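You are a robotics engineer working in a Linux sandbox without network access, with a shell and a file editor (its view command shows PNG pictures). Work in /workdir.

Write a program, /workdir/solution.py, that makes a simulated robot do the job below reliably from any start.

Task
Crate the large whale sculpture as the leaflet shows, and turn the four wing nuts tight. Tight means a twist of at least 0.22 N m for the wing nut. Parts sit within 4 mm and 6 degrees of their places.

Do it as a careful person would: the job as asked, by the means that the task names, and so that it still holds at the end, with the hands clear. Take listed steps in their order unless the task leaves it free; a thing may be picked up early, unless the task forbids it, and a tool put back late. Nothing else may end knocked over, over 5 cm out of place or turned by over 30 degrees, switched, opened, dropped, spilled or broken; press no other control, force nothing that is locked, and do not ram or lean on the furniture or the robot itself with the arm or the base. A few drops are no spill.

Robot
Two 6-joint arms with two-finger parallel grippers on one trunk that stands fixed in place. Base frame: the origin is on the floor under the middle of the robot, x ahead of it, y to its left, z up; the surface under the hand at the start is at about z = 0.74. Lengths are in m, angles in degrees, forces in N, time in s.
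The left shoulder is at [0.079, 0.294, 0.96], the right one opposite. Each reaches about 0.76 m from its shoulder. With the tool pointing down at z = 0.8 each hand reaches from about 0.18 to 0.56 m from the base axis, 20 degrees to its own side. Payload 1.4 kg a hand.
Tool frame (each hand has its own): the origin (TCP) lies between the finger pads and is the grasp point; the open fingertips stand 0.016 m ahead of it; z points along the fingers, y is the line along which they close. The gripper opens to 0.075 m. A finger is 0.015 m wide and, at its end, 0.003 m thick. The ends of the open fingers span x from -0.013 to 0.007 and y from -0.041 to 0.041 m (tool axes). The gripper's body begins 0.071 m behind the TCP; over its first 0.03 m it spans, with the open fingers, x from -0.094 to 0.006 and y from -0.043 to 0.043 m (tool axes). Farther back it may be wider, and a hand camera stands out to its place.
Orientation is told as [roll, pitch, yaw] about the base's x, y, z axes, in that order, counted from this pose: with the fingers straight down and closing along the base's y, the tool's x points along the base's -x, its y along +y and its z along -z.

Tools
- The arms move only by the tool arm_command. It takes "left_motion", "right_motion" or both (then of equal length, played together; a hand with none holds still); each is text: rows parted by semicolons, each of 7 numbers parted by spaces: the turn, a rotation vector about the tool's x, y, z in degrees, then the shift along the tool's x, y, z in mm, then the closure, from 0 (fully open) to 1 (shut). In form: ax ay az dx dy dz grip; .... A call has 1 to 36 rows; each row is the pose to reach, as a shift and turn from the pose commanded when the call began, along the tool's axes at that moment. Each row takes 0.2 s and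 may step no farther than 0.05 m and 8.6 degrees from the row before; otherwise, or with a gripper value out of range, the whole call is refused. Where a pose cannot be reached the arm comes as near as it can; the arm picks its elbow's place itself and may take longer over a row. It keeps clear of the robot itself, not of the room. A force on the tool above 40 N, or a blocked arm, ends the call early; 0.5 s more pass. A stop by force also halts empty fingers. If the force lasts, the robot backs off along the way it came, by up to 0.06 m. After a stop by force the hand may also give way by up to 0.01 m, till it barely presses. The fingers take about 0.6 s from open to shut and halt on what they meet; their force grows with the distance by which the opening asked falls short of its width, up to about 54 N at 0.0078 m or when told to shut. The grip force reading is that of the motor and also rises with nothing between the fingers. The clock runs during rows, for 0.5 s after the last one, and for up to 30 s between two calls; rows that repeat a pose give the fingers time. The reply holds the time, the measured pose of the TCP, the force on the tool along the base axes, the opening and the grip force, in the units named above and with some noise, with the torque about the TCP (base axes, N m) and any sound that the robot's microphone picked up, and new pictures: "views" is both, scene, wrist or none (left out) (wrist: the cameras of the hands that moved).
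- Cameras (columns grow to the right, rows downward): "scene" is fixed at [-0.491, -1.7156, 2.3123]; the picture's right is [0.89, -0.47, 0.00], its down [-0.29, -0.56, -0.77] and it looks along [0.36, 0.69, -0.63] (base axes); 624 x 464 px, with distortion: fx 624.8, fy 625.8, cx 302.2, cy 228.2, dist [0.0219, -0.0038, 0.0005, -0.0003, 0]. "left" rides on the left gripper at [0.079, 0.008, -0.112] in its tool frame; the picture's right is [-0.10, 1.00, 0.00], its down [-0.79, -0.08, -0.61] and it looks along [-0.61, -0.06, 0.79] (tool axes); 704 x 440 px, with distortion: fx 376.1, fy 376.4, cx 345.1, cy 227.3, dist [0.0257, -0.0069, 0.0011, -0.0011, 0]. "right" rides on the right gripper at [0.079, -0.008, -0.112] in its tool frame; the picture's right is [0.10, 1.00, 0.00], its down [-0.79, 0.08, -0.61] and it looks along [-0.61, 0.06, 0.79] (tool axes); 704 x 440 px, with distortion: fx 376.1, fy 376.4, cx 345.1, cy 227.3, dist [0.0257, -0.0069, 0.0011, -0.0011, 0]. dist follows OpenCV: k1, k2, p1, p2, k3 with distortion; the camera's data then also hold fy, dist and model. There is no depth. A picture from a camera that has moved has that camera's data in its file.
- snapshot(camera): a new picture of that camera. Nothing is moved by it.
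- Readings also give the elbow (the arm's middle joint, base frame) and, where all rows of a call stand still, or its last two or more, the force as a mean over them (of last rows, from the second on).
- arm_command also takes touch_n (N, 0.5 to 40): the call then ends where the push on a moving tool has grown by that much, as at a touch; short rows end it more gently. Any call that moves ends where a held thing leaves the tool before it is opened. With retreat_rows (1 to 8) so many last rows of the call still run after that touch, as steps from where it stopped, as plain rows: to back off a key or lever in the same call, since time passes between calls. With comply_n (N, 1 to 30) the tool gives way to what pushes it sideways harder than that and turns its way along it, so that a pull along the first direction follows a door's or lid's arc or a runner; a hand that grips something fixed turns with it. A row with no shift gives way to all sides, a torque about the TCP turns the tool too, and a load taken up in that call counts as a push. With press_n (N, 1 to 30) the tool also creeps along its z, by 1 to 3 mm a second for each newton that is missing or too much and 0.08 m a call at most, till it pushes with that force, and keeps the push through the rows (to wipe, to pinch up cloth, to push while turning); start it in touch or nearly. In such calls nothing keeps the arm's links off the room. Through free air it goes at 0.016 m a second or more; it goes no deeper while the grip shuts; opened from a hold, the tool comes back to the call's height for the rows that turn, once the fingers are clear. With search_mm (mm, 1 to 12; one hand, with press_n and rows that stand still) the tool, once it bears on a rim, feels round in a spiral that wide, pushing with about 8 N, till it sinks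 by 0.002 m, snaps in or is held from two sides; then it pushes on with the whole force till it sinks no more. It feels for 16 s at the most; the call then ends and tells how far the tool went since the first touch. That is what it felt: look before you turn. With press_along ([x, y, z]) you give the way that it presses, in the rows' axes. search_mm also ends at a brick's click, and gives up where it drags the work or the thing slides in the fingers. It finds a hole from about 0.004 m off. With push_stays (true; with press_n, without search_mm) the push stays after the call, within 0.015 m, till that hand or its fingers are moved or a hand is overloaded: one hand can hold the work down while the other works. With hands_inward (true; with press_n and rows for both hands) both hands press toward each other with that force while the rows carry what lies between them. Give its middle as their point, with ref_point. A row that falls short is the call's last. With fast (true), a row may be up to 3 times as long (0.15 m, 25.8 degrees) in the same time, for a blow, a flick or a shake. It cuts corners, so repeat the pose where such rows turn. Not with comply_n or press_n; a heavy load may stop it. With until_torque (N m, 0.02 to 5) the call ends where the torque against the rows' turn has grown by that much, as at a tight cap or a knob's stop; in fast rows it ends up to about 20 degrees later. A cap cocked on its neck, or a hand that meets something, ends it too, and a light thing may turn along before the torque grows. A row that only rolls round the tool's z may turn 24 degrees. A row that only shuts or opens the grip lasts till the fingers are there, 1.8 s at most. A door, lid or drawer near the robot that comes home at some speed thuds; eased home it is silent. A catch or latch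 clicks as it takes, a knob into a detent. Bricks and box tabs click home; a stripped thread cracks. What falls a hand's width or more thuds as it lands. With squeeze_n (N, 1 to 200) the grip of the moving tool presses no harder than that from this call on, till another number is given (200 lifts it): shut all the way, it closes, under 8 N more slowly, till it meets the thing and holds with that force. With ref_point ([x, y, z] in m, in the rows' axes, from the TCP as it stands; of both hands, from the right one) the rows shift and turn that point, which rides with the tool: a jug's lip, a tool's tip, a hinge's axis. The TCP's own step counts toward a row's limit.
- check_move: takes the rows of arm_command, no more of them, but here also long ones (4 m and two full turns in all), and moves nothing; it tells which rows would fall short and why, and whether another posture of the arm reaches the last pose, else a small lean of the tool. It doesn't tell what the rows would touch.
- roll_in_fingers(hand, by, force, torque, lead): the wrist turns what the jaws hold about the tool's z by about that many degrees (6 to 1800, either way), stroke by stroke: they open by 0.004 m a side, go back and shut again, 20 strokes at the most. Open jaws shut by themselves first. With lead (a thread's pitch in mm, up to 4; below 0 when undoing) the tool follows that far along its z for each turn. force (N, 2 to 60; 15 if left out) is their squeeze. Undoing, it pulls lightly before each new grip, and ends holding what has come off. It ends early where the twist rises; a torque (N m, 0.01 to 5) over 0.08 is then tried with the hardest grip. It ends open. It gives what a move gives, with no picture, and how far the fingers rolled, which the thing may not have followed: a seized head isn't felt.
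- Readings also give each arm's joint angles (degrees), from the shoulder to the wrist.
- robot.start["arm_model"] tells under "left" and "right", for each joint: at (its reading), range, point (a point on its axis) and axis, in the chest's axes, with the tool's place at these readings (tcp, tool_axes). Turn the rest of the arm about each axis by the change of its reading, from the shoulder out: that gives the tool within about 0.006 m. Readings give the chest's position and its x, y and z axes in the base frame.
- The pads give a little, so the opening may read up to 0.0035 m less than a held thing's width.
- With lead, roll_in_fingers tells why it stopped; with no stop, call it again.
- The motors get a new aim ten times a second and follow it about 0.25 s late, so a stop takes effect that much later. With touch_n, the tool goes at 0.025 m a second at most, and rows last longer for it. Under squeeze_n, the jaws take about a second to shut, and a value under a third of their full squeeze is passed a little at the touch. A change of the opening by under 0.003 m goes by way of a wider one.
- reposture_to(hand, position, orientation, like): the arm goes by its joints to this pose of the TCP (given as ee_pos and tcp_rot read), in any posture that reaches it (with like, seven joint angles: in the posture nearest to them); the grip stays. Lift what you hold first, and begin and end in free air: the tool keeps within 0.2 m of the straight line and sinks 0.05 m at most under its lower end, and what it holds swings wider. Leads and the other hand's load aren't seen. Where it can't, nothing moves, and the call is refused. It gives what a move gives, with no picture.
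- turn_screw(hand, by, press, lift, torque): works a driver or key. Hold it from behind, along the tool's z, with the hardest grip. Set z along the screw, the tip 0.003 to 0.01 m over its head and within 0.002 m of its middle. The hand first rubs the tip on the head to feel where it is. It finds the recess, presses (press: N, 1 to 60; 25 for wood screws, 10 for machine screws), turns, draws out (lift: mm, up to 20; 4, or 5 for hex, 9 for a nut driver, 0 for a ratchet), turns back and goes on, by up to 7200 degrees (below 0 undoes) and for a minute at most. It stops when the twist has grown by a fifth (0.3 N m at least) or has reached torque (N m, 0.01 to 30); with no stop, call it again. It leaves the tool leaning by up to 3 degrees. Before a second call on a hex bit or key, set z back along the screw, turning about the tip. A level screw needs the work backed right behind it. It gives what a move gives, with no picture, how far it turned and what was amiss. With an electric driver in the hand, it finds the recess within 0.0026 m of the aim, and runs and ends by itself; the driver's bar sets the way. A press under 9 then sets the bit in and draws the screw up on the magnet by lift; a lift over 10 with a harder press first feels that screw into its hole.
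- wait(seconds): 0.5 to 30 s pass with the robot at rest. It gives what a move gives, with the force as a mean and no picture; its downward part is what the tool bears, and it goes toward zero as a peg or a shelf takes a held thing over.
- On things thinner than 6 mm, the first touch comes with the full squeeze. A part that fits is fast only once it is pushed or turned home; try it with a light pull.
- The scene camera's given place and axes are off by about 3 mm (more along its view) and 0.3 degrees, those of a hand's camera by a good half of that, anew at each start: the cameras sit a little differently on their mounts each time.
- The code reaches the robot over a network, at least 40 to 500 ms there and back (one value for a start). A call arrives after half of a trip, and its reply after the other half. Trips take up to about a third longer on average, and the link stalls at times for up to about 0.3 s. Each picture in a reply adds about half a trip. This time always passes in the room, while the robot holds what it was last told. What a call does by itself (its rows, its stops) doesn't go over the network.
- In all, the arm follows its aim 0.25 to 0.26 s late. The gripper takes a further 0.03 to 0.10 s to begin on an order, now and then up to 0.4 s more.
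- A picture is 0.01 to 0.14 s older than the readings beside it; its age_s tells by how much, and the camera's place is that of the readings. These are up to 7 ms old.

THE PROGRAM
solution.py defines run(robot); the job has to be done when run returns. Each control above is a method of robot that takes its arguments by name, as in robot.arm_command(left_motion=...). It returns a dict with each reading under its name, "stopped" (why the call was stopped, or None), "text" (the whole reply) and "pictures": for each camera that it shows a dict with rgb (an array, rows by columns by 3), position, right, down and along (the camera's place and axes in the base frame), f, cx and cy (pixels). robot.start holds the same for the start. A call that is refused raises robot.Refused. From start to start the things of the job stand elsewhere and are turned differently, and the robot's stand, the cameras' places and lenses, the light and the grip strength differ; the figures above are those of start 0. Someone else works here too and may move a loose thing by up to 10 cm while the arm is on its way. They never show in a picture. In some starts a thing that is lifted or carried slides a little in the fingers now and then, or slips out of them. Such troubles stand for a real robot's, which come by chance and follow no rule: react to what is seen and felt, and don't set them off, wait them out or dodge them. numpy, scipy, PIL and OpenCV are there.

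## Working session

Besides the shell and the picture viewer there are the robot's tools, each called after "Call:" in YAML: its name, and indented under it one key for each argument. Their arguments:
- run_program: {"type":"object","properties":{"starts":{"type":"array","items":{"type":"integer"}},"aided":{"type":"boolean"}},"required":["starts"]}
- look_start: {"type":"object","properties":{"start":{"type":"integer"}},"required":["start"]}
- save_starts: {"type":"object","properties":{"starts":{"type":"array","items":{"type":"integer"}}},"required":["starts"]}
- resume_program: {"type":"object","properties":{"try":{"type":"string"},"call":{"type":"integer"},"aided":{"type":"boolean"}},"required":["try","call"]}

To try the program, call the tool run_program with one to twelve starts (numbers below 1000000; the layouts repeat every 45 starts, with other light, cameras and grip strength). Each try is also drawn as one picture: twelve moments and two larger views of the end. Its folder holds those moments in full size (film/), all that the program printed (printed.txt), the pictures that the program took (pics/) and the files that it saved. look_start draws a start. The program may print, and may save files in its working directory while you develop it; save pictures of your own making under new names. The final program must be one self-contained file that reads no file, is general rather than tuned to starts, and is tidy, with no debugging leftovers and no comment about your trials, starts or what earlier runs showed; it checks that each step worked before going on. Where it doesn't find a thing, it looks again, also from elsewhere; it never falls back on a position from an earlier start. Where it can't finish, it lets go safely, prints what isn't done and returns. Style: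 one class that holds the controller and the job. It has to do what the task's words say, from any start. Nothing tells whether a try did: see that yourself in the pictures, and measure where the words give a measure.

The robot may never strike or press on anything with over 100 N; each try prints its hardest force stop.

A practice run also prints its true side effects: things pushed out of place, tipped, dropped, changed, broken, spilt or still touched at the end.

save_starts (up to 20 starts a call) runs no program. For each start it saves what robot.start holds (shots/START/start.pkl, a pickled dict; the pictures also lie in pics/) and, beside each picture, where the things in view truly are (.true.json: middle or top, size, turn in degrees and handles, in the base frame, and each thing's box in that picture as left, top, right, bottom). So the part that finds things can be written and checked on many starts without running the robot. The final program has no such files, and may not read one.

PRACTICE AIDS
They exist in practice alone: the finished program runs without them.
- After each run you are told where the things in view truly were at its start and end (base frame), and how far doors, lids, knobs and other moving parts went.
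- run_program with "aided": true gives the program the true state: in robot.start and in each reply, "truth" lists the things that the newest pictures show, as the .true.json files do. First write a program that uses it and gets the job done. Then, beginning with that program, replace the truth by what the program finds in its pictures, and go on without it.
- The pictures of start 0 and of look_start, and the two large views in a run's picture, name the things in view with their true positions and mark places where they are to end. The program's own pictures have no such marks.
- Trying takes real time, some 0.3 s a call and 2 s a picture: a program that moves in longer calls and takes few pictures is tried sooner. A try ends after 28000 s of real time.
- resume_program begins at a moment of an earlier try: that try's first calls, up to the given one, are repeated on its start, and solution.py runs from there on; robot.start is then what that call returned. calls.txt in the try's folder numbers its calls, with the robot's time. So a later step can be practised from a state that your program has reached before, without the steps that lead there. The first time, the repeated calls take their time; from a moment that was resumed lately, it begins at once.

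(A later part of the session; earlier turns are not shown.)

```bash
cd /workdir && cat src/h_plan.py src/i_carry.py
```

```text
    # ------------------------------------------------------------ choosing grasps

    def reach_costs(self, arm, tools, rise):
        """How awkward it is to hold something at these tool poses, to lift it by rise and to back off from it."""
        costs = np.full(tools.shape[:-2], np.inf)
        wrists = apply(tools, (-0.044, 0, -0.1663))
        some = ((tools[..., 2, 2] < 0.1) & (apply(tools, (0.083, 0, -0.118))[..., 2] > (TABLE + 15) * MM)
                & (norm(wrists - self.frames(arm)[0][:3, 3]) < 0.62))
        some[some] = np.isfinite(strain(joints_for(arm.side, inv(self.root(arm)) @ tools[some]), -12))
        if some.any():
            rise = np.broadcast_to(rise, some.shape)[some]
            poses = np.array([tools[some], shifted(tools[some], np.outer(rise, EZ)), tools[some] @ pose(EZ * -STANDOFF)])
            postures = self.readings_for(arm, poses)
            twisted = np.abs(postures - postures[0]).max((0, 2)) > 60 * DEG
            costs[some] = np.where(twisted, np.inf, strain(postures).max(0) + 0.5 * (1 + tools[some][:, 2, 2]))
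        return costs

    def room_costs(self, arm, tools, openings, rise, scenery):
        """How tight it is for the hand at these tool poses, on the way to them and on the way up from them."""
        poses = [tools @ pose(EZ * -back) for back in np.linspace(0, STANDOFF, 4)]
        poses += [shifted(tools, np.outer(rise * up, EZ)) for up in np.linspace(0, 1, 2 + int(rise.max() / 0.02))[1:]]
        openings = openings - np.where(np.arange(len(poses)) < 4, 0, PLAY)[:, None]
        gaps = self.clearance(arm, self.readings_for(arm, np.array(poses)), openings, scenery, beside=PARKED).min(0)
        return np.where(gaps > 1 * MM, 2 * np.maximum(1 - gaps / (8 * MM), 0) ** 2, np.inf)

    def make_table(self, thing, arms, tools, openings, rise, extra):
        """Choices of a tool pose, in rows and columns; the room for the hand is checked only for the promising ones."""
        arms, openings, rise, extra = (np.broadcast_to(a, tools.shape[:2]) for a in (arms, openings, rise, extra))
        table = Record(thing=thing, arms=arms, tools=tools, openings=openings, rise=rise, costs=extra.copy(),
                       checked=np.zeros(arms.shape, bool))
        for a, arm in enumerate(self.arms):
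            own = (arms == a) & np.isfinite(extra)
            table.costs[own] += self.reach_costs(arm, tools[own], rise[own])
        return table

    def cheapest(self, tables, extra=0.0, without=()):
        """The column for which the tables' best rows cost the least together: that cost, the column and those rows."""
        while True:
            totals = extra + sum(table.costs.min(0) for table in tables)
            columns = np.argsort(totals)[:min(30, np.isfinite(totals).sum())]
            if not len(columns):
                return np.inf, 0, [0] * len(tables)
            rows = [table.costs[:, columns].argmin(0) for table in tables]
            if all(table.checked[row[0], columns[0]] for table, row in zip(tables, rows)):
                return totals[columns[0]], columns[0], [row[0] for row in rows]
            for table, row in zip(tables, rows):
                self.check_room(table, row, columns, without)

    def check_room(self, table, rows, columns, without=()):
        for a, arm in enumerate(self.arms):
            own = (table.arms[rows, columns] == a) & ~table.checked[rows, columns]
            at = rows[own], columns[own]
            if own.any():
                scenery = self.obstacles(table.thing, *without)
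                table.costs[at] += self.room_costs(arm, table.tools[at], table.openings[at], table.rise[at], scenery)
                table.checked[at] = True

    def lift_of(self, thing):
        """How far straight up a thing has to be taken to be free."""
        shape, heights = thing.part.shape, np.arange(5, 140, 5) * MM
        points = apply(thing.T, np.vstack([shape.edges[::4, :3], shape.tubes[::4, :3]])) + heights[:, None, None] * EZ
        near = gaps_to(self.scenery(thing), points, 0.0, 5 * MM).min(1) < 4 * MM
        return max(20 * MM, heights[near].max(initial=0) + 8 * MM)

    def ways_out(self, thing):
        """The table for picking a thing up: a row for each skew, a column for each arm and grasp."""
        part, tools, openings, extra = thing.part, [], [], []
        for skew in part.skews:
            G = pose(part.pinches, turn(skew)) @ shifted(part.grasps, -part.pinches)
            opening = np.minimum(part.widths + PLAY + norm(skew) * 0.045, OPEN)
            middles, radii = spread_hand(self.right.balls, opening - 0.5 * PLAY)
            clear = (gaps_to([(part.shape, pose())], apply(G, middles), radii, 1 * MM).min(1) > 0) | (norm(skew) == 0)
            turned = thing.T @ G @ inv(part.grasps)
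            if norm(skew) and abs(thing.T[2, :3] @ unit(skew)) > 0.9:
                corners = apply(turned[clear], part.shape.edges[::12, :3])
                clear[clear] = gaps_to(self.obstacles(thing), corners, 0.0, 5 * MM).min(1, initial=1.0) > 2 * MM
            tools.append(thing.T @ G)
            openings.append(opening)
            extra.append(np.where(clear, norm(skew) * 5 + (norm(skew) > 0), np.inf))
        return self.make_table(thing, np.repeat([0, 1], len(part.grasps)), np.tile(tools, (1, 2, 1, 1)), np.tile(openings, 2),
                               self.lift_of(thing), np.tile(extra + part.costs, 2))

    def ways_in(self, thing, seat):
        """The table for putting a thing in its seat: a row for each pose at which it may be let go."""
        part = thing.part
        turns = about(2, np.arange(0, 180, 15) * DEG) if part is self.kit.nut else [pose()]
        targets, drops = map(np.array, zip(*[(shifted(seat.T, EZ * drop) @ T @ twin, [drop])
                                             for drop in seat.drops for T in turns for twin in part.twins]))
        table = self.make_table(thing, np.repeat([0, 1], len(part.grasps)), np.tile(targets[:, None] @ part.grasps, (1, 2, 1, 1)),
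                                np.tile(part.widths + PLAY, 2), seat.rise - drops + 12 * MM,
                                drops / (15 * MM) + (drops > 0) + np.tile(part.costs, 2))
        table.targets = targets
        return table

    def make_move(self, cost, out, row, column, seat, target):
        return Record(cost=cost, thing=out.thing, arm=self.arms[out.arms[row, column]], opening=out.openings[row, column],
                      reach=inv(out.thing.T) @ out.tools[row, column], grasp=column % len(out.thing.part.grasps),
                      lift=out.rise[row, column], seat=seat, target=target)

    def move_to_seat(self, out, seat, way):
        cost, column, rows = self.cheapest([out, way])
        return self.make_move(cost, out, rows[0], column, seat, way.targets[rows[1]])

    def spots(self, thing):
        """Poses at which the thing could stand for a while, with the cost of each."""
        shape = thing.part.shape
        places = grid(np.array([(self.bench[0, 0] + 0.04, -0.42), (0.2, 0.46)]), 25 * MM, TABLE * MM)
        tries = shifted(about(2, np.arange(0, 360, 15) * DEG), places[:, None]).reshape(-1, 4, 4)
        skin = np.vstack([shape.core[:10], shape.edges[::1 + len(shape.edges) // 40, :3]])
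        for points in (skin[:4], skin):
            points = apply(tries, points)
            gaps = np.minimum(gaps_to([(self.room, pose()), *self.obstacles(thing)], points, 0.0, 30 * MM),
                              points[..., 0] - self.bench[0, 0] - 10 * MM).min(1)
            tries, gaps = tries[gaps > 10 * MM], gaps[gaps > 10 * MM]
        return tries, 1 - gaps / (30 * MM)

    def good_columns(self, table, count=12):
        """For each arm, some well-differing columns of a table that have room for the hand."""
        columns = np.flatnonzero(np.isfinite(table.costs.min(0)))
        for _ in range(3):
            self.check_room(table, table.costs[:, columns].argmin(0), columns)
        costs, grasps = np.where(table.checked, table.costs, np.inf).min(0), table.thing.part.grasps
        return [a * len(grasps) + k for a, own in enumerate(costs.reshape(2, -1)) for k in varied(grasps, own, count)]

    def move_to_spot(self, out, ways, shun=None):
        """The first of two moves to the seats of ways, with the thing put down between them.
        With no ways: a move to where it is easy to reach, and out of the way of the point shun."""
        thing, part = out.thing, out.thing.part
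        spots, extra = self.spots(thing)
        firsts = self.good_columns(out)
        halves = [[(column, np.where(out.checked, out.costs, np.inf)[:, column].min()) for column in firsts],
                  [(column, way.costs[:, column].min()) for way in ways for column in self.good_columns(way, 8)]]
        if not ways:
            halves.pop()
            extra = extra + 8 * np.min([norm(spots[:, :2, 3] - self.frames(arm)[0][:2, 3]) for arm in self.arms], 0)
        if shun is not None:
            extra = extra + np.where(norm(spots[:, :3, 3] - shun) < 0.22, np.inf, 0)
        if not all(halves) or not len(spots):
            return Record(cost=np.inf)
        tables = []
        for half in halves:
            columns, costs = map(np.array, zip(*half))
            arms, grasps = np.divmod(columns, len(part.grasps))
            tables.append(self.make_table(thing, arms[:, None], spots @ part.grasps[grasps, None], part.widths[grasps, None] + PLAY,
                                          20 * MM, (costs + 0.5 * part.costs[grasps])[:, None]))
        cost, spot, rows = self.cheapest(tables, extra)
        column = firsts[rows[0]]
        return self.make_move(cost + 3, out, np.where(out.checked, out.costs, np.inf)[:, column].argmin(), column, None, spots[spot])

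    def move_blocker(self, thing):
        """A move that takes away a loose neighbour which keeps the hands from the thing."""
        for other in sorted(self.things, key=lambda other: norm(other.T[:3, 3] - thing.T[:3, 3]))[1:5]:
            if len(other.part.grasps) and not other.seat and np.isfinite(self.cheapest([self.ways_out(thing)], 0, [other])[0]):
                move = self.move_to_spot(self.ways_out(other), [], thing.T[:3, 3])
                if np.isfinite(move.cost):
                    return move
        return Record(cost=np.inf)

    def plan(self, seats):
        """The next move toward filling these seats, which all take the same part."""
        loose = [thing for thing in self.of_kind(seats[0].part) if not thing.seat]
        outs, ways = [self.ways_out(thing) for thing in loose], [self.ways_in(loose[0], seat) for seat in seats]
        moves = [[self.move_to_seat(out, seat, way) for seat, way in zip(seats, ways)] for out in outs]
        pairs = zip(*linear_sum_assignment([[min(move.cost, 9) for move in row] for row in moves]))
        best = min((moves[i][j] for i, j in pairs), key=lambda move: move.cost)
        if best.cost > 6:
            best = min([best] + [self.move_to_spot(out, ways) for out in outs], key=lambda move: move.cost)
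        for out in outs:
            if not np.isfinite(best.cost) and any(np.isfinite(way.costs.min()) for way in ways):
                best = self.move_to_spot(out, []) if np.isfinite(self.cheapest([out])[0]) else self.move_blocker(out.thing)
        best.outs, best.ways = outs, ways
        return best

    # ------------------------------------------------------------ picking up

    def loosen(self, thing, cov):
        """Widens the filter's doubt about a thing that may have moved."""
        self.P[thing.at:thing.at + 6, thing.at:thing.at + 6] += cov

    def slipping(self, thing, shift_mm, turn_deg):
        """The covariance of a held thing's sliding between the pads."""
        A = adjoint(inv(thing.T) @ pose(apply(thing.T, thing.pinch)))
        return A @ spread(np.array([1, 0.1, 1]) * shift_mm, np.array([0.1, 1, 0.1]) * turn_deg) @ A.T

    def look(self, arm, *things):
        """Takes a picture and corrects the filter by the base, by what is seated near the things, and by the things."""
        view = self.picture(arm)
        self.track(view, self.base)
        middle = np.mean([self.where(thing)[:3, 3] for thing in things], 0)
        marks = [t for t in self.things if t.seat and among(t.part, (self.kit.post, self.kit.lid)) and not among(t, things)]
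        for mark in sorted(marks, key=lambda t: norm(t.T[:3, 3] - middle))[:2]:
            self.track(view, mark)
        view.fits = [self.track(view, thing) for thing in things]
        return view

    def check_bench(self, view, but):
        """Marks the loose things that ought to be in the view and are not."""
        for thing in self.things:
            if thing is not self.base and thing is not but and not thing.seat and not thing.arm:
                if norm(thing.T[:3, 3] - view.T[:3, 3]) < 0.35:
                    fit = self.track(view, thing)
                    thing.lost = fit.seen > 40 and fit.share < 0.4

    def pick(self, move):
        """Comes to the thing in two looks, grips it and lifts it."""
        arm, thing, part = move.arm, move.thing, move.thing.part
        first = thing.T
        self.make_room(arm, self.readings_for(arm, np.array([shifted(first @ move.reach, EZ * up) for up in (0, move.lift)])))
        near = first @ move.reach @ pose(EZ * -STANDOFF)
        far = self.readings_for(arm, shifted(near @ pose(np.outer((-0.05, -0.025, 0), EZ)), EZ * 0.04))
        for q in far[np.isfinite(strain(far)) & (self.clearance(arm, far, OPEN, self.obstacles()) > 15 * MM)][:1]:
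            self.travel(arm, q, OPEN)
            self.loosen(thing, self.resting(thing.T, 1, 1))
            view = self.look(arm, thing)
            self.check_bench(view, thing)
            thing.lost = not view.fits[0].found and view.fits[0].seen > 10
            if any(t.lost and norm(t.T[:3, 3] - first[:3, 3]) < 0.2 for t in self.things):
                raise RuntimeError("something near the " + part.name + " has moved")
        self.travel(arm, self.readings_for(arm, thing.T @ move.reach @ pose(EZ * -STANDOFF)), move.opening)
        self.loosen(thing, self.resting(thing.T, 0.3, 0.3))
        thing.lost = not self.look(arm, thing).fits[0].found
        if thing.lost:
            raise RuntimeError("the " + part.name + " is not where it was")
        goal = thing.T @ move.reach
        self.settle(arm, goal @ pose(EZ * -STANDOFF), 2.5 * MM, tries=1)
        if self.slide(arm, goal, 10 * MM):
            self.slide(arm, goal @ pose(EZ * -STANDOFF))
            raise RuntimeError("the hand met something on its way to the " + part.name)
        self.settle(arm, goal, 0.8 * MM, tries=2)
        self.grip(arm, thing, move.grasp)
        self.slide(arm, shifted(self.tool(arm), EZ * move.lift), 12 * MM)
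        self.check_hold(arm, 1.0, 2.0)

    def grip(self, arm, thing, k):
        """Shuts the fingers, which square the thing between them."""
        part, seen = thing.part, inv(self.tool(arm)) @ thing.T
        self.set_opening(arm, 0.0)
        planned, thing.pinch, thing.width = inv(part.grasps[k]), part.pinches[k], part.widths[k]
        shift = (apply(seen, thing.pinch) - apply(planned, thing.pinch)) * (1, 0, 1)
        thing.seat, arm.held = None, thing
        self.reset(thing, shifted(planned, shift), spread(0.4, 0.6), arm)
        self.loosen(thing, self.slipping(thing, 0.6, 1.0))

    def check_hold(self, arm, shift_mm, turn_deg, *cameras):
        """Makes sure that the arm still holds its thing, and sees how it now sits in the fingers."""
        thing = arm.held
        if arm.width < thing.width - 6 * MM:
            self.drop_claim(arm).lost = True
            raise RuntimeError("the " + thing.part.name + " is not in the fingers")
        self.loosen(thing, self.slipping(thing, shift_mm, turn_deg))
        found = []
        for camera in cameras or [arm]:
            view = self.look(camera, thing)
            if not view.fits[0].found and view.fits[0].seen > 20 and not any(found):
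                self.loosen(thing, self.slipping(thing, 4, 8))
                view.fits[0] = self.track(view, thing)
            found.append(view.fits[0].found)
        return any(found)

    def drop_claim(self, arm):
        """The thing that the arm held is taken to stay where it is now."""
        thing, T = arm.held, self.where(arm.held)
        arm.held = None
        self.reset(thing, T, spread(1.0, 1.0))
        return thing

    # ------------------------------------------------------------ putting down

    def tool_for(self, arm, T):
        """The tool's pose that puts the held thing at T."""
        return T @ inv(arm.held.T)

    def miss(self, thing, T):
        """How far each of the thing's corners is from where it would be at the pose T."""
        corners = np.vstack(thing.part.shape.corners)
        return apply(self.where(thing), corners) - apply(T, corners)

    def key_points(self, part, T):
        """Points round the underside of a part at T, which show whether it goes in."""
        shape = part.shape
        points = shape.middle + (shape.half + 2 * MM) * [(x, y, z) for x in (-1, 1) for y in (-1, 1) for z in (-1, 1)]
        points = apply(T, points)
        low = points[:, 2] < points[:, 2].mean()
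        return np.where(low[:, None], points + 6 * MM * EZ, np.minimum(points, (9, 9, points[:, 2].min() + 30 * MM)))

    def post_helper(self, arm, T, tools):
        """Brings the other hand's camera to where it sees the held thing at T from the side, clear of these tool poses."""
        helper, points = self.other(arm), self.key_points(arm.held.part, T)
        beside = self.readings_for(arm, tools)
        own = unit(points.mean(0) - apply(tools[-1], arm.mount[:3, 3]))
        goal = self.vantage(helper, points, (0.2, 0.25, 0.31, 0.38, 0.46),
                            lambda sights: 1.5 * (sights @ own) ** 2 + 3 * (sights[:, 2] + 0.55) ** 2, np.vstack([arm.q, beside]))
        if goal is None:
            self.make_room(arm, beside)
            return [arm]
        if norm(goal - helper.q) > 0:
            self.travel(helper, goal, 0.0)
        return [arm, helper]

    def true_seat(self, seat):
        """A slat's place is between the grooves of its two posts, as they stand."""
        if not among(seat.part, (self.kit.long, self.kit.short)):
            return seat.T
        ends = []
        for sign in (-1, 1):
            end = apply(seat.T, EX * sign * seat.part.shape.half[0])
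            post = min(self.of_kind(self.kit.post), key=lambda t: norm(t.T[:2, 3] - end[:2]))
            grooves = apply(post.T, np.array([(x, y, z) for x, y in ((11, 0), (0, 11)) for z in (0, 95)]) * MM)
            ends.append(min(grooves, key=lambda p: norm(p - (*end[:2], POST_TOP * MM))))
        along = ends[1] - ends[0]
        return pose((*np.mean(ends, 0)[:2], seat.T[2, 3]), turn(EZ * np.arctan2(along[1], along[0])))

    def enter(self, arm, seat, way, cameras):
        """Feeds the held thing into the mouth of its seat; way is its pose there relative to the seat."""
        thing = arm.held

        def level(height, aside=0.0):
            return shifted(self.true_seat(seat) @ way, EZ * (seat.rise + height) + aside)

        tip = apply(thing.T, np.linalg.solve(way[:3, :3], -way[:3, 3]))
        self.check_hold(arm, 1.5, 3.0, *cameras)
        for attempt in range(9):
            aside = turn(EZ * 2.4 * attempt) @ EX * 0.55 * MM * np.sqrt(max(attempt - 1, 0))
            self.slide(arm, self.tool_for(arm, level(3 * MM, aside)), 6 * MM)
            self.check_hold(arm, 0.15, 0.15, *cameras)
            self.settle(arm, self.tool_for(arm, level(2 * MM, aside)), 0.3 * MM, tip)
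            depth = min(seat.rise, 7 * MM)
            self.slide(arm, self.tool_for(arm, level(-depth - 1 * MM, aside)), 3 * MM, learn=False, hold=1)
            self.check_hold(arm, 0.5, 1.0, *cameras)
            self.note(arm, "entered", self.miss(thing, level(0)))
            if self.miss(thing, level(0))[:, 2].max() < -0.45 * depth:
                return
            self.slide(arm, shifted(self.tool(arm), EZ * (4 * MM - self.miss(thing, level(0))[:, 2].min())), 6 * MM)
        raise RuntimeError("the " + thing.part.name + " does not go into its place")

    def note(self, *arguments):
        pass

    def let_go(self, arm, back=STANDOFF):
        """Opens the fingers a little and draws them back; gives the thing."""
        self.set_opening(arm, arm.held.width + 0.7 * PLAY)
        thing = self.drop_claim(arm)
        self.slide(arm, self.tool(arm) @ pose(EZ * -back), 10 * MM)
        return thing

    def put_in(self, arm, seat, target):
        """Carries the held thing to its seat and lets it go there."""
        thing, drop = arm.held, (apply(target, seat.part.shape.middle) - apply(seat.T, seat.part.shape.middle))[2]
        way = inv(seat.T) @ shifted(target, -drop * EZ)
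        mouth = shifted(seat.T @ way, EZ * seat.rise)
        hover, low = self.tool_for(arm, shifted(mouth, EZ * 12 * MM)), self.tool_for(arm, target)
        cameras = self.post_helper(arm, mouth, np.array([low, low @ pose(EZ * -STANDOFF), hover]))
        self.travel(arm, self.readings_for(arm, hover))
        cameras = [camera for camera in cameras if not self.parked(camera)]
        if seat.part is self.kit.whale:
            self.check_hold(arm, 1.5, 3.0, *cameras)
            self.slide(arm, self.tool_for(arm, shifted(target, EZ * 6 * MM)), 6 * MM)
            self.check_hold(arm, 0.3, 0.5, *cameras)
        else:
            self.enter(arm, seat, way, cameras)
        bottom = shifted(self.true_seat(seat) @ way, EZ * (drop or -2 * MM))
        self.slide(arm, self.tool_for(arm, bottom), 6 * MM, learn=False, hold=1)
        self.note(arm, "bottom", self.miss(thing, seat.T @ way))
        self.let_go(arm)
        self.reset(thing, self.true_seat(seat) @ way if drop or seat.part is not self.kit.whale else thing.T, spread(1.0, 1.0))
        fits = [self.look(camera, thing).fits[0] for camera in cameras]
        self.note(arm, "left", self.miss(thing, seat.T @ way))
        thing.lost = not any(fit.found for fit in fits)
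        if not thing.lost:
            thing.T = thing.T @ inv(way)
            self.reset(thing, thing.T, spread(0.3, 0.3))
            thing.seat, seat.thing = seat, thing

    def put_down(self, arm, target):
        """Stands the held thing on the bench."""
        thing = arm.held
        self.travel(arm, self.readings_for(arm, self.tool_for(arm, shifted(target, EZ * 20 * MM))))
        self.check_hold(arm, 1.5, 3.0)
        self.slide(arm, self.tool_for(arm, shifted(target, EZ * 3 * MM)), 8 * MM)
        self.slide(arm, self.tool_for(arm, shifted(target, EZ * -2 * MM)), 3 * MM, learn=False, hold=1)
        self.note(arm, "down", self.miss(thing, target))
        self.let_go(arm)
        self.reset(thing, pose((*thing.T[:2, 3], target[2, 3]), target[:3, :3]), self.resting(target, 2, 2))
        thing.lost = not self.look(arm, thing).fits[0].found

    def carry(self, move):
        self.pick(move)
        if move.seat:
            self.put_in(move.arm, move.seat, move.target)
        else:
            self.put_down(move.arm, move.target)
```

```bash
cd /workdir && cat harness.py solution.py dev.py show.py sim.py replay.py; ls runs runs/012_start8 | head -80
```

```text
import glob,pickle,sys,time,json,os,io,traceback
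os.environ.setdefault('OMP_NUM_THREADS','1');os.environ.setdefault('OPENBLAS_NUM_THREADS','1')
_src=''.join(open(_f).read() for _f in sorted(glob.glob('/workdir/src/*.py')))
import linecache; linecache.cache['all.py']=(len(_src),None,_src.splitlines(True),'all.py')
exec(compile(_src,'all.py','exec'))
cv2.setNumThreads(1)
np.set_printoptions(precision=2,suppress=True,linewidth=200)
U6=np.repeat([MM,DEG],3)
def parts_of(kit):
    d={p.name:p for p in vars(kit).values() if isinstance(p,Record)}
    for n,(a,b) in kit.racks.items(): d[n+' rack']=a; d[n+' rack empty']=b
    return d
def dumps(obj,kit):
    ids={id(p):n for n,p in parts_of(kit).items()}
    f=io.BytesIO(); P=pickle.Pickler(f); P.persistent_id=lambda o:ids.get(id(o)) if isinstance(o,Record) else None; P.dump(obj); return f.getvalue()
def loads(b,kit):
    P=pickle.Unpickler(io.BytesIO(b)); d=parts_of(kit); P.persistent_load=lambda n:d[n]; return P.load()
def fmt(T): return '(%.1f %.1f %.1f|%s)'%(*(T[:3,3]/MM),' '.join('%.1f'%a for a in Rotation.from_matrix(T[:3,:3]).as_euler('xyz',degrees=True)))
SKIP=('robot','kit','room','stand','log','shots','last_view','out','t0')
class Dev(Crater):
    def __init__(self,robot,resume=None):
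        self.log=[];self.shots=[];self.last_view=None;self.n=0;self.clock=0;self.out=open('trace.txt','a');self.t0=time.time()
        if resume is None: Crater.__init__(self,robot); return
        self.robot,self.kit,self.room,self.stand=robot,make_kit(),room_shape(),stand_shape()
        vars(self).update(loads(open(resume,'rb').read(),self.kit))
        for arm in self.arms: arm.lookouts=lookouts(arm.side); arm.balls=hand_balls(arm.side)
        print('resumed',resume,self.clock,robot.start['clock'])
    def say(self,*a,show=False):
        s='[%d %.0f] '%(self.n,self.clock)+' '.join(str(x) for x in a); self.out.write(s+'\n'); self.out.flush()
        if show: print(s)
    def flush_view(self):
        v=self.last_view
        if v is not None:
            self.shots.append(dict(n=v.n,arm=v.arm.name,T=self.tool(v.arm)@v.arm.mount,mount=v.arm.mount,q=v.q,width=v.arm.width,prior=v.prior,T0=v.T0,tag=getattr(v,'tag',''),
                things=[(t.part,self.where(t)) for t in self.things],free=np.packbits(v.free)[::1].tobytes() if False else cv2.imencode('.png',v.free)[1]))
            self.last_view=None
    def call(self,control,**a):
        self.flush_view()
        r=Crater.call(self,control,**a); self.n+=1; self.clock=r['clock']
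        self.log.append((self.n,control,a,{k:v for k,v in r.items() if k!='pictures'},[self.tool(x) for x in self.arms],[x.aim for x in self.arms]))
        if r.get('stopped'): self.say('STOPPED',control,r['stopped'])
        if 'sound' in r['text'].lower(): self.say('SOUND',[l for l in r['text'].split('\n') if 'sound' in l.lower()])
        return r
    def picture(self,arm):
        v=Crater.picture(self,arm); v.n=self.n; v.prior=[self.where(t) for t in self.things]; v.T0=v.T; v.q=arm.q; self.last_view=v; return v
    def track(self,view,thing,*a,**k):
        T0=inv(self.tool(view.arm))@self.where(thing); f=Crater.track(self,view,thing,*a,**k)
        if f.seen: self.say('  track',view.arm.name,thing.part.name,'ok' if f.found else 'NO','share %.2f seen %.0f sur %.0f'%(f.share,f.seen,getattr(f,'surprise',0)),offset(T0,inv(self.tool(view.arm))@self.where(thing))/U6)
        return f
    def detect(self,views,part,*a,**k):
        t=time.process_time(); F=Crater.detect(self,views,part,*a,**k)
        self.say('detect',part.name,'%.1fs'%(time.process_time()-t),*['\n      %s share %.2f merit %.0f lead %.0f'%(fmt(f.T),f.share,f.merit,f.lead) for f in F]); return F
    def note(self,arm,tag,miss):
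        self.say(tag,'mean',miss.mean(0)/MM,'z %.1f..%.1f'%(miss[:,2].min()/MM,miss[:,2].max()/MM),'xy max %.1f'%(norm(miss[:,:2]).max()/MM),'F',arm.force,'w %.1f'%(arm.width/MM))
    def settle(self,arm,goal,within,*a,**k):
        n=self.n; m=Crater.settle(self,arm,goal,within,*a,**k); self.say('settle %.2f in %d'%(m/MM,self.n-n)); return m
    def carry(self,m):
        G=m.thing.part.grasps[m.grasp]
        self.say('MOVE',m.thing.part.name,fmt(m.thing.T),m.arm.name,'tilt %.0f/%.0f skew %.0f'%(np.degrees(np.arccos(-(m.thing.T@m.reach)[2,2])),np.degrees(np.arccos(-(m.target@G)[2,2])),norm(offset(G,m.reach)[3:])/DEG),'pinch',m.thing.part.pinches[m.grasp]/MM,'cost %.1f'%m.cost,'seat' if m.seat else 'spot',fmt(m.target))
        Crater.carry(self,m)
    def grip(self,arm,thing,k):
        Crater.grip(self,arm,thing,k); self.say('grip w %.1f'%(arm.width/MM))
    def checkpoint(self,name):
        self.flush_view()
        open('ck_%s_%d.pkl'%(name,self.n),'wb').write(dumps({k:v for k,v in vars(self).items() if k not in SKIP},self.kit)); self.save()
    def save(self):
        self.flush_view()
        open('log.pkl','wb').write(dumps((self.log,self.shots),self.kit))
def guarded(J,f):
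    try: f()
    except Exception as e:
        J.say(traceback.format_exc()); print(traceback.format_exc()[-200:])
    J.checkpoint('end'); J.say('end cpu %.0f wall %.0f'%(time.process_time(),time.time()-J.t0),show=True)
import sys
sys.path.insert(0,'/workdir')
from harness import *
def run(robot):
    J=Dev(robot)
    def job():
        J.survey()
        J.checkpoint('survey')
        for name in ('cradles','whale','posts'):
            seats=J.steps[name]
            for _ in range(len(seats)+2):
                op=[s for s in seats if not s.thing]
                if not op: break
                m=J.plan(op); J.carry(m); J.checkpoint(name)
                J.say('done',m.thing.part.name,fmt(m.thing.T),'lost' if m.thing.lost else '',show=True)
    guarded(J,job)
import glob,pickle,sys,time,json,os
os.environ.setdefault('OMP_NUM_THREADS','1');os.environ.setdefault('OPENBLAS_NUM_THREADS','1')
_src=''.join(open(_f).read() for _f in sorted(glob.glob('/workdir/src/*.py')))
import linecache; linecache.cache['all.py']=(len(_src),None,_src.splitlines(True),'all.py')
exec(compile(_src,'all.py','exec'))
from tools_sheet import sheet
np.set_printoptions(precision=4,suppress=True,linewidth=170)
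U6=np.repeat([MM,DEG],3)
def start(i): return pickle.load(open(f'/workdir/shots/{i}/start.pkl','rb'))
def pics(run,tags=None):
    out=[]
    for k,(tag,o,cmd) in enumerate(pickle.load(open(f'/workdir/runs/{run}/log.pkl','rb'))):
        if tags is None or tag in tags:
            for c,p in o['pictures'].items(): out.append((k,tag,c,p,o))
    return out
def draw(v,items,s=1,crop=None,flip=True,rgb=None,colours=None,mask=False):
    """items: [(shape,T)]"""
    im=np.clip(v.smooth,0,255).astype(np.uint8) if rgb is None else rgb
    im=np.ascontiguousarray(im[...,::-1])
    if mask: im[v.free==0]=im[v.free==0]//2+np.array([60,0,0],np.uint8)
    im=cv2.resize(im,None,fx=s,fy=s,interpolation=cv2.INTER_CUBIC)
    for k,(shape,T) in enumerate(items):
        p,t=visible_edges(v,shape,T,items[:k]+items[k+1:])
        if len(p)==0: continue
        for u in (project(v,apply(T,p))+0.5)*s-0.5:
            cv2.circle(im,(int(round(u[0]*8)),int(round(u[1]*8))),5 if s<2 else 9,colours[k] if colours else (255,0,255),-1,cv2.LINE_AA,3)
    if crop is not None: im=im[max(0,int(crop[1]*s)):int(crop[3]*s),max(0,int(crop[0]*s)):int(crop[2]*s)]
    return np.ascontiguousarray(im[::-1,::-1] if flip else im)
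def ortho(views,origin,du,dv,nu,nv,res,grid=10):
    U,V=np.meshgrid(np.arange(nu/res)*res,np.arange(nv/res)*res)
    X=(np.array(origin)+U[...,None]*np.array(du)+V[...,None]*np.array(dv))*MM
    L=[]
    for v in views:
        uv=project(v,X).astype(np.float32)
        im=cv2.remap(v.smooth,uv,None,cv2.INTER_CUBIC); m=cv2.remap(v.free,uv,None,cv2.INTER_NEAREST)
        im[m==0]=np.nan; L.append(im)
    import warnings; warnings.simplefilter('ignore')
    im=np.clip(np.nan_to_num(np.nanmedian(L,0)),0,255)[...,::-1].astype(np.uint8).copy()
    a0=np.dot(origin,du);b0=np.dot(origin,dv)
    for a in np.arange(np.ceil(a0/grid)*grid,a0+nu,grid):
        x=int(round((a-a0)/res)); cv2.line(im,(x,0),(x,8),(255,255,0)); 
        if a%(2*grid)==0 or grid/res>40: cv2.putText(im,'%d'%(a*np.sum(du)),(x-10,20),0,0.35,(255,255,0))
    for b in np.arange(np.ceil(b0/grid)*grid,b0+nv,grid):
        y=int(round((b-b0)/res)); cv2.line(im,(0,y),(8,y),(255,255,0)); cv2.putText(im,'%d'%(b*np.sum(dv)),(10,y+4),0,0.35,(255,255,0))
    return im
def rough_mask(v,h):
    P=np.array([(243,160),(232,162),(15,365),(15,440),(650,440),(630,360),(455,178),(440,178),(432,230),(432,345),(235,345),(252,220)])
    if h=='left': P=P*[-1,1]+[686,0]
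    m=np.zeros_like(v.free); cv2.fillPoly(m,[P.astype(np.int32)],1); 
    P2=np.array([(232,162),(190,205),(75,290),(15,365),(235,345)]);P3=np.array([(455,178),(490,220),(590,295),(630,360),(432,345)])
    for Q in(P2,P3): cv2.fillPoly(m,[(Q*[-1,1]+[686,0] if h=='left' else Q).astype(np.int32)],1)
    v.free&=1-cv2.dilate(m,np.ones((13,13),np.uint8))
from dev import *
import harness as H
class Run:
    def __init__(s,name,kit=None):
        s.dir='/workdir/runs/'+name; s.kit=kit or make_kit(); s.log,s.shots=H.loads(open(s.dir+'/log.pkl','rb').read(),s.kit)
    def view(s,sh):
        if isinstance(sh,int): sh=[x for x in s.shots if x['n']==sh][0]
        F=sorted(glob.glob(s.dir+'/pics/*.png'),key=lambda f:int(f.split('/')[-1].split('_')[0]))[-len(s.shots):]
        f=F[[x['n'] for x in s.shots].index(sh['n'])][:-4]; assert f.endswith(sh['arm'])
        p=json.load(open(f+'.json')); p=p.get('camera',p)
        p['rgb']=cv2.imread(f+'.png')[...,::-1]; p.setdefault('f',p.get('fx'))
        v=make_view(p); v.T=sh['T']; v.free=cv2.imdecode(sh['free'],0); v.sh=sh; v.rgb=p['rgb']; v.items=[(pt.shape,T) for pt,T in sh['things']]; v.arm=Record(mat=None)
        return v
    def state(s,name='end'):
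        f=sorted(glob.glob(s.dir+'/ck_%s_*.pkl'%name))[-1] if not name.endswith('.pkl') else s.dir+'/'+name
        J=Crater.__new__(Crater); vars(J).update(H.loads(open(f,'rb').read(),s.kit)); J.kit=s.kit; J.room=room_shape(); J.stand=stand_shape()
        for arm in J.arms: arm.balls=hand_balls(arm.side)
        return J
fmt=H.fmt
if __name__=='__main__':
    # show.py run n1,n2,.. [cols] [scale] [crop x0,y0,x1,y1] [raw]
    R=Run(sys.argv[1]); a=sys.argv[2]
    ns=[x['n'] for x in R.shots if int(a.split('-')[0])<=x['n']<=int(a.split('-')[1])] if '-' in a else [int(x) for x in a.split(',')]
    cols=int(sys.argv[3]) if len(sys.argv)>3 else 3; sc=float(sys.argv[4]) if len(sys.argv)>4 else 0.7
    crop=[int(x) for x in sys.argv[5].split(',')] if len(sys.argv)>5 and ',' in sys.argv[5] else None
    ims=[]
    for n in ns:
        v=R.view(n); ims.append(draw(v,[] if 'raw' in sys.argv else v.items,max(sc,1),crop,rgb=v.rgb,mask='mask' in sys.argv))
    sheet(ims,'/workdir/tmp/a.png',cols,min(sc,1),ns)
from dev import *
import harness as H, tools_lay
fmt=H.fmt
BASES=pickle.load(open('/workdir/tmp/bases.pkl','rb'))
KIT=make_kit()
def world(i):
    J=Crater.__new__(Crater); J.kit=kit=KIT; J.room=room_shape(); J.stand=stand_shape(); J.steps=make_steps(kit)
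    J.arms=[Record(name=n,side=s,at=k*ARM_STATES,balls=hand_balls(s),q=PARKED.copy(),play=np.zeros(6),sag=np.zeros(6),grip=0,held=None,width=0.0,
        mount=np.array([[.1*s,-.79,-.61,.079],[1,.08*s,.06*s,-.008*s],[0,-.61,.79,-.112],[0,0,0,1]])) for k,(n,s) in enumerate((('left',-1),('right',1)))]
    J.left,J.right=J.arms
    J.x=np.zeros(2*ARM_STATES); J.P=np.eye(2*ARM_STATES)*1e-8; b=BASES[i%45]
    for a in J.arms: J.x[a.at+30:a.at+33]=-b
    J.things=[]; J.base=J.add_thing(kit.base,pose(),np.zeros((6,6))); J.bench=np.array([[-0.215,-0.6],[0.268,0.55]])
    T=tools_lay.things(i%45); names={'foam cradle':kit.cradle,'large whale sculpture':kit.whale,'corner post':kit.post,'crate lid':kit.lid}
    Z=np.zeros((6,6))
    for t in T:
        if t['name'] in names:
            c=(np.array(t['centre'])-b)/MM; J.add_thing(names[t['name']],flat(c[0],c[1],TABLE,t['yaw']),Z)
    for n in ('long','short'):
        S=[t for t in T if t['name']==n+' slat']
        if len(S)<4: print('  only',len(S),n,end='')
        if not S: continue
        c=(np.mean([t['centre'] for t in S],0)-b)/MM; R=flat(c[0],c[1],TABLE,S[0]['yaw'])
        J.add_thing(kit.racks[n][1],R,Z)
        for p in rack_places(): J.add_thing(getattr(kit,n),R@p,Z)
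    rng=np.random.default_rng(i)
    while len(J.of_kind(kit.nut))<4:
        P=flat(rng.uniform(-200,185),rng.uniform(-290,200),TABLE,rng.uniform(0,180))
        if P[0,3]+b[0]>0.2 and min(distance(s,apply(inv(Q),P[:3,3]+EZ*0.005)) for s,Q in J.scenery())>0.035: J.add_thing(kit.nut,P,Z)
    return J
def describe(J,p):
    G=p.thing.part.grasps[p.grasp]; sk=norm(offset(G,p.reach)[3:])/DEG; return '%s%.0f/%.0f%s:%.1f'%(p.arm.name[0],np.degrees(np.arccos(-(p.thing.T@p.reach)[2,2])),np.degrees(np.arccos(-(p.target@G)[2,2])),'s%.0f'%sk if sk>1 else '',p.cost)
def dry(i):
    J=world(i); out=[]; bad=[]
    for name,seats in J.steps.items():
        o=[]
        for part in {id(s.part):s.part for s in seats}.values():
            for _ in range(10):
                op=[s for s in seats if s.part is part and not s.thing]; loose=[t for t in J.of_kind(part) if not t.seat]
                if not op or not loose: break
                p=J.plan(op)
                if not np.isfinite(p.cost):
                    o.append('X[out %s in %s]'%('/'.join(''.join('LR'[a] for a in(0,1) if np.isfinite(J.cheapest([x],np.where(x.arms[0]==a,0,np.inf))[0])) or '-' for x in p.outs),'/'.join(''.join('LR'[a] for a in(0,1) if np.isfinite(J.cheapest([w],np.where(w.arms[0]==a,0,np.inf))[0])) or '-' for w in p.ways)))
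                    bad.append(name+':'+part.name[:5]+o[-1])
                    for s,t in zip(op,loose): s.thing=t; t.seat=s; t.T=s.T
                    break
                o.append(('' if p.thing.part is part else '<'+p.thing.part.name+'>')+describe(J,p)+('' if p.seat else '*')+('' if not p.seat or abs((p.target@pose(part.shape.middle))[2,3]-(p.seat.T@pose(part.shape.middle))[2,3])<1e-3 else 'v%.0f'%(((p.target@pose(part.shape.middle))[2,3]-(p.seat.T@pose(part.shape.middle))[2,3])/MM)))
                if p.seat: p.seat.thing=p.thing; p.thing.seat=p.seat; p.thing.T=p.seat.T
                else: p.thing.T=p.target
            else: bad.append(name+' LOOP')
        hard=[x for x in o if x[0]!='X' and (float(x.split(':')[1].split('v')[0].strip('*'))>5 or '*' in x)]
        if hard: bad.append(name[:3]+'{'+' '.join(hard[:4])+'}')
        out.append(name[:5]+' '+' '.join(o))
    return out,bad
if __name__=='__main__':
    for i in eval(sys.argv[1]):
        t=time.time(); out,bad=dry(i)
        print(i,BASES[i][:2].round(2),'%.0fs'%(time.time()-t),*(['\n     '+o for o in out] if len(sys.argv)>2 else bad),flush=True)
from show import *
class Fake:
    class Refused(Exception): pass
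    def __init__(s,R):
        s.R=R; i=int(R.dir.split('start')[-1]); s.start=start(i) if os.path.exists('/workdir/shots/%d'%i) else R.start
    def arm_command(s,**k): return s.cur
def replay(name,upto=10**9,verbose=True,kit=None):
    R=Run(name,kit); r=Fake(R); J=Crater(r); J.kit=R.kit; J.base.part=R.kit.base; shots={x['n']:x for x in R.shots}; first=set(); views=[]
    for n,control,a,o,tools,aims in R.log:
        if n>upto: break
        if n not in shots: J.read(o); continue
        v=R.view(n); arm=getattr(J,v.sh['arm'])
        r.cur=dict(o,pictures={arm.name:dict(rgb=v.rgb,f=v.f[0],fy=v.f[1],cx=v.c[0],cy=v.c[1],dist=v.dist)})
        v=J.picture(arm); v.n=n; T0=J.tool(arm); t=time.time()
        if arm.name not in first:
            ok=J.find_base(v); 
            if ok: first.add(arm.name)
            else: print('base not found',n); continue
        else:
            f=J.track(v,J.base)
            if verbose and f.seen: print(n,arm.name,f.found,'share %.2f seen %.0f sur %.0f'%(f.share,f.seen,f.surprise),(offset(T0,J.tool(arm))/U6).round(2),'%.2fs'%(time.time()-t))
        v.T=J.tool(arm)@arm.mount; v.slopes={}; views.append(v)
    return J,views
def ident(J,views,verbose=True):
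    points=grid(BENCH,0.015,TABLE*MM)
    mat=np.any([J.colours(view)["mat"][cells(view,project(view,points))] for view in views],0)
    J.bench=np.percentile(points[mat,:2],(0.7,99.3),0)
    od=Crater.detect
    def det(self,views,part,*a,**k):
        t=time.time(); F=od(self,views,part,*a,**k)
        if verbose: print(part.name,'%.1fs'%(time.time()-t),*['\n      %s share %.2f merit %.0f lead %.0f'%(fmt(f.T),f.share,f.merit,f.lead) for f in F])
        return F
    Crater.detect=det
    try: return J.identify(views)
    finally: Crater.detect=od
if __name__=='__main__':
    J,views=replay(sys.argv[1]); print(ident(J,views[:int(sys.argv[2])]))
    sheet([draw(v,J.scenery()) for v in views[:12]],'tmp/a.png',4,0.5,[v.n for v in views])
runs:
002_start1
005_start7
006_start3
007_start7
008_start3
008_start5
008_start7
009_start0
009_start3
009_start7
010_start0
010_start3
010_start7
011_start3
011_start8
012_start3
012_start8

runs/012_start8:
calls.txt
ck_cradles_56.pkl
ck_cradles_98.pkl
ck_end_260.pkl
ck_posts_167.pkl
ck_posts_199.pkl
ck_posts_230.pkl
ck_posts_260.pkl
ck_survey_27.pkl
ck_whale_114.pkl
ck_whale_137.pkl
film
film.png
log.pkl
pics
printed.txt
solution.py
trace.txt
```

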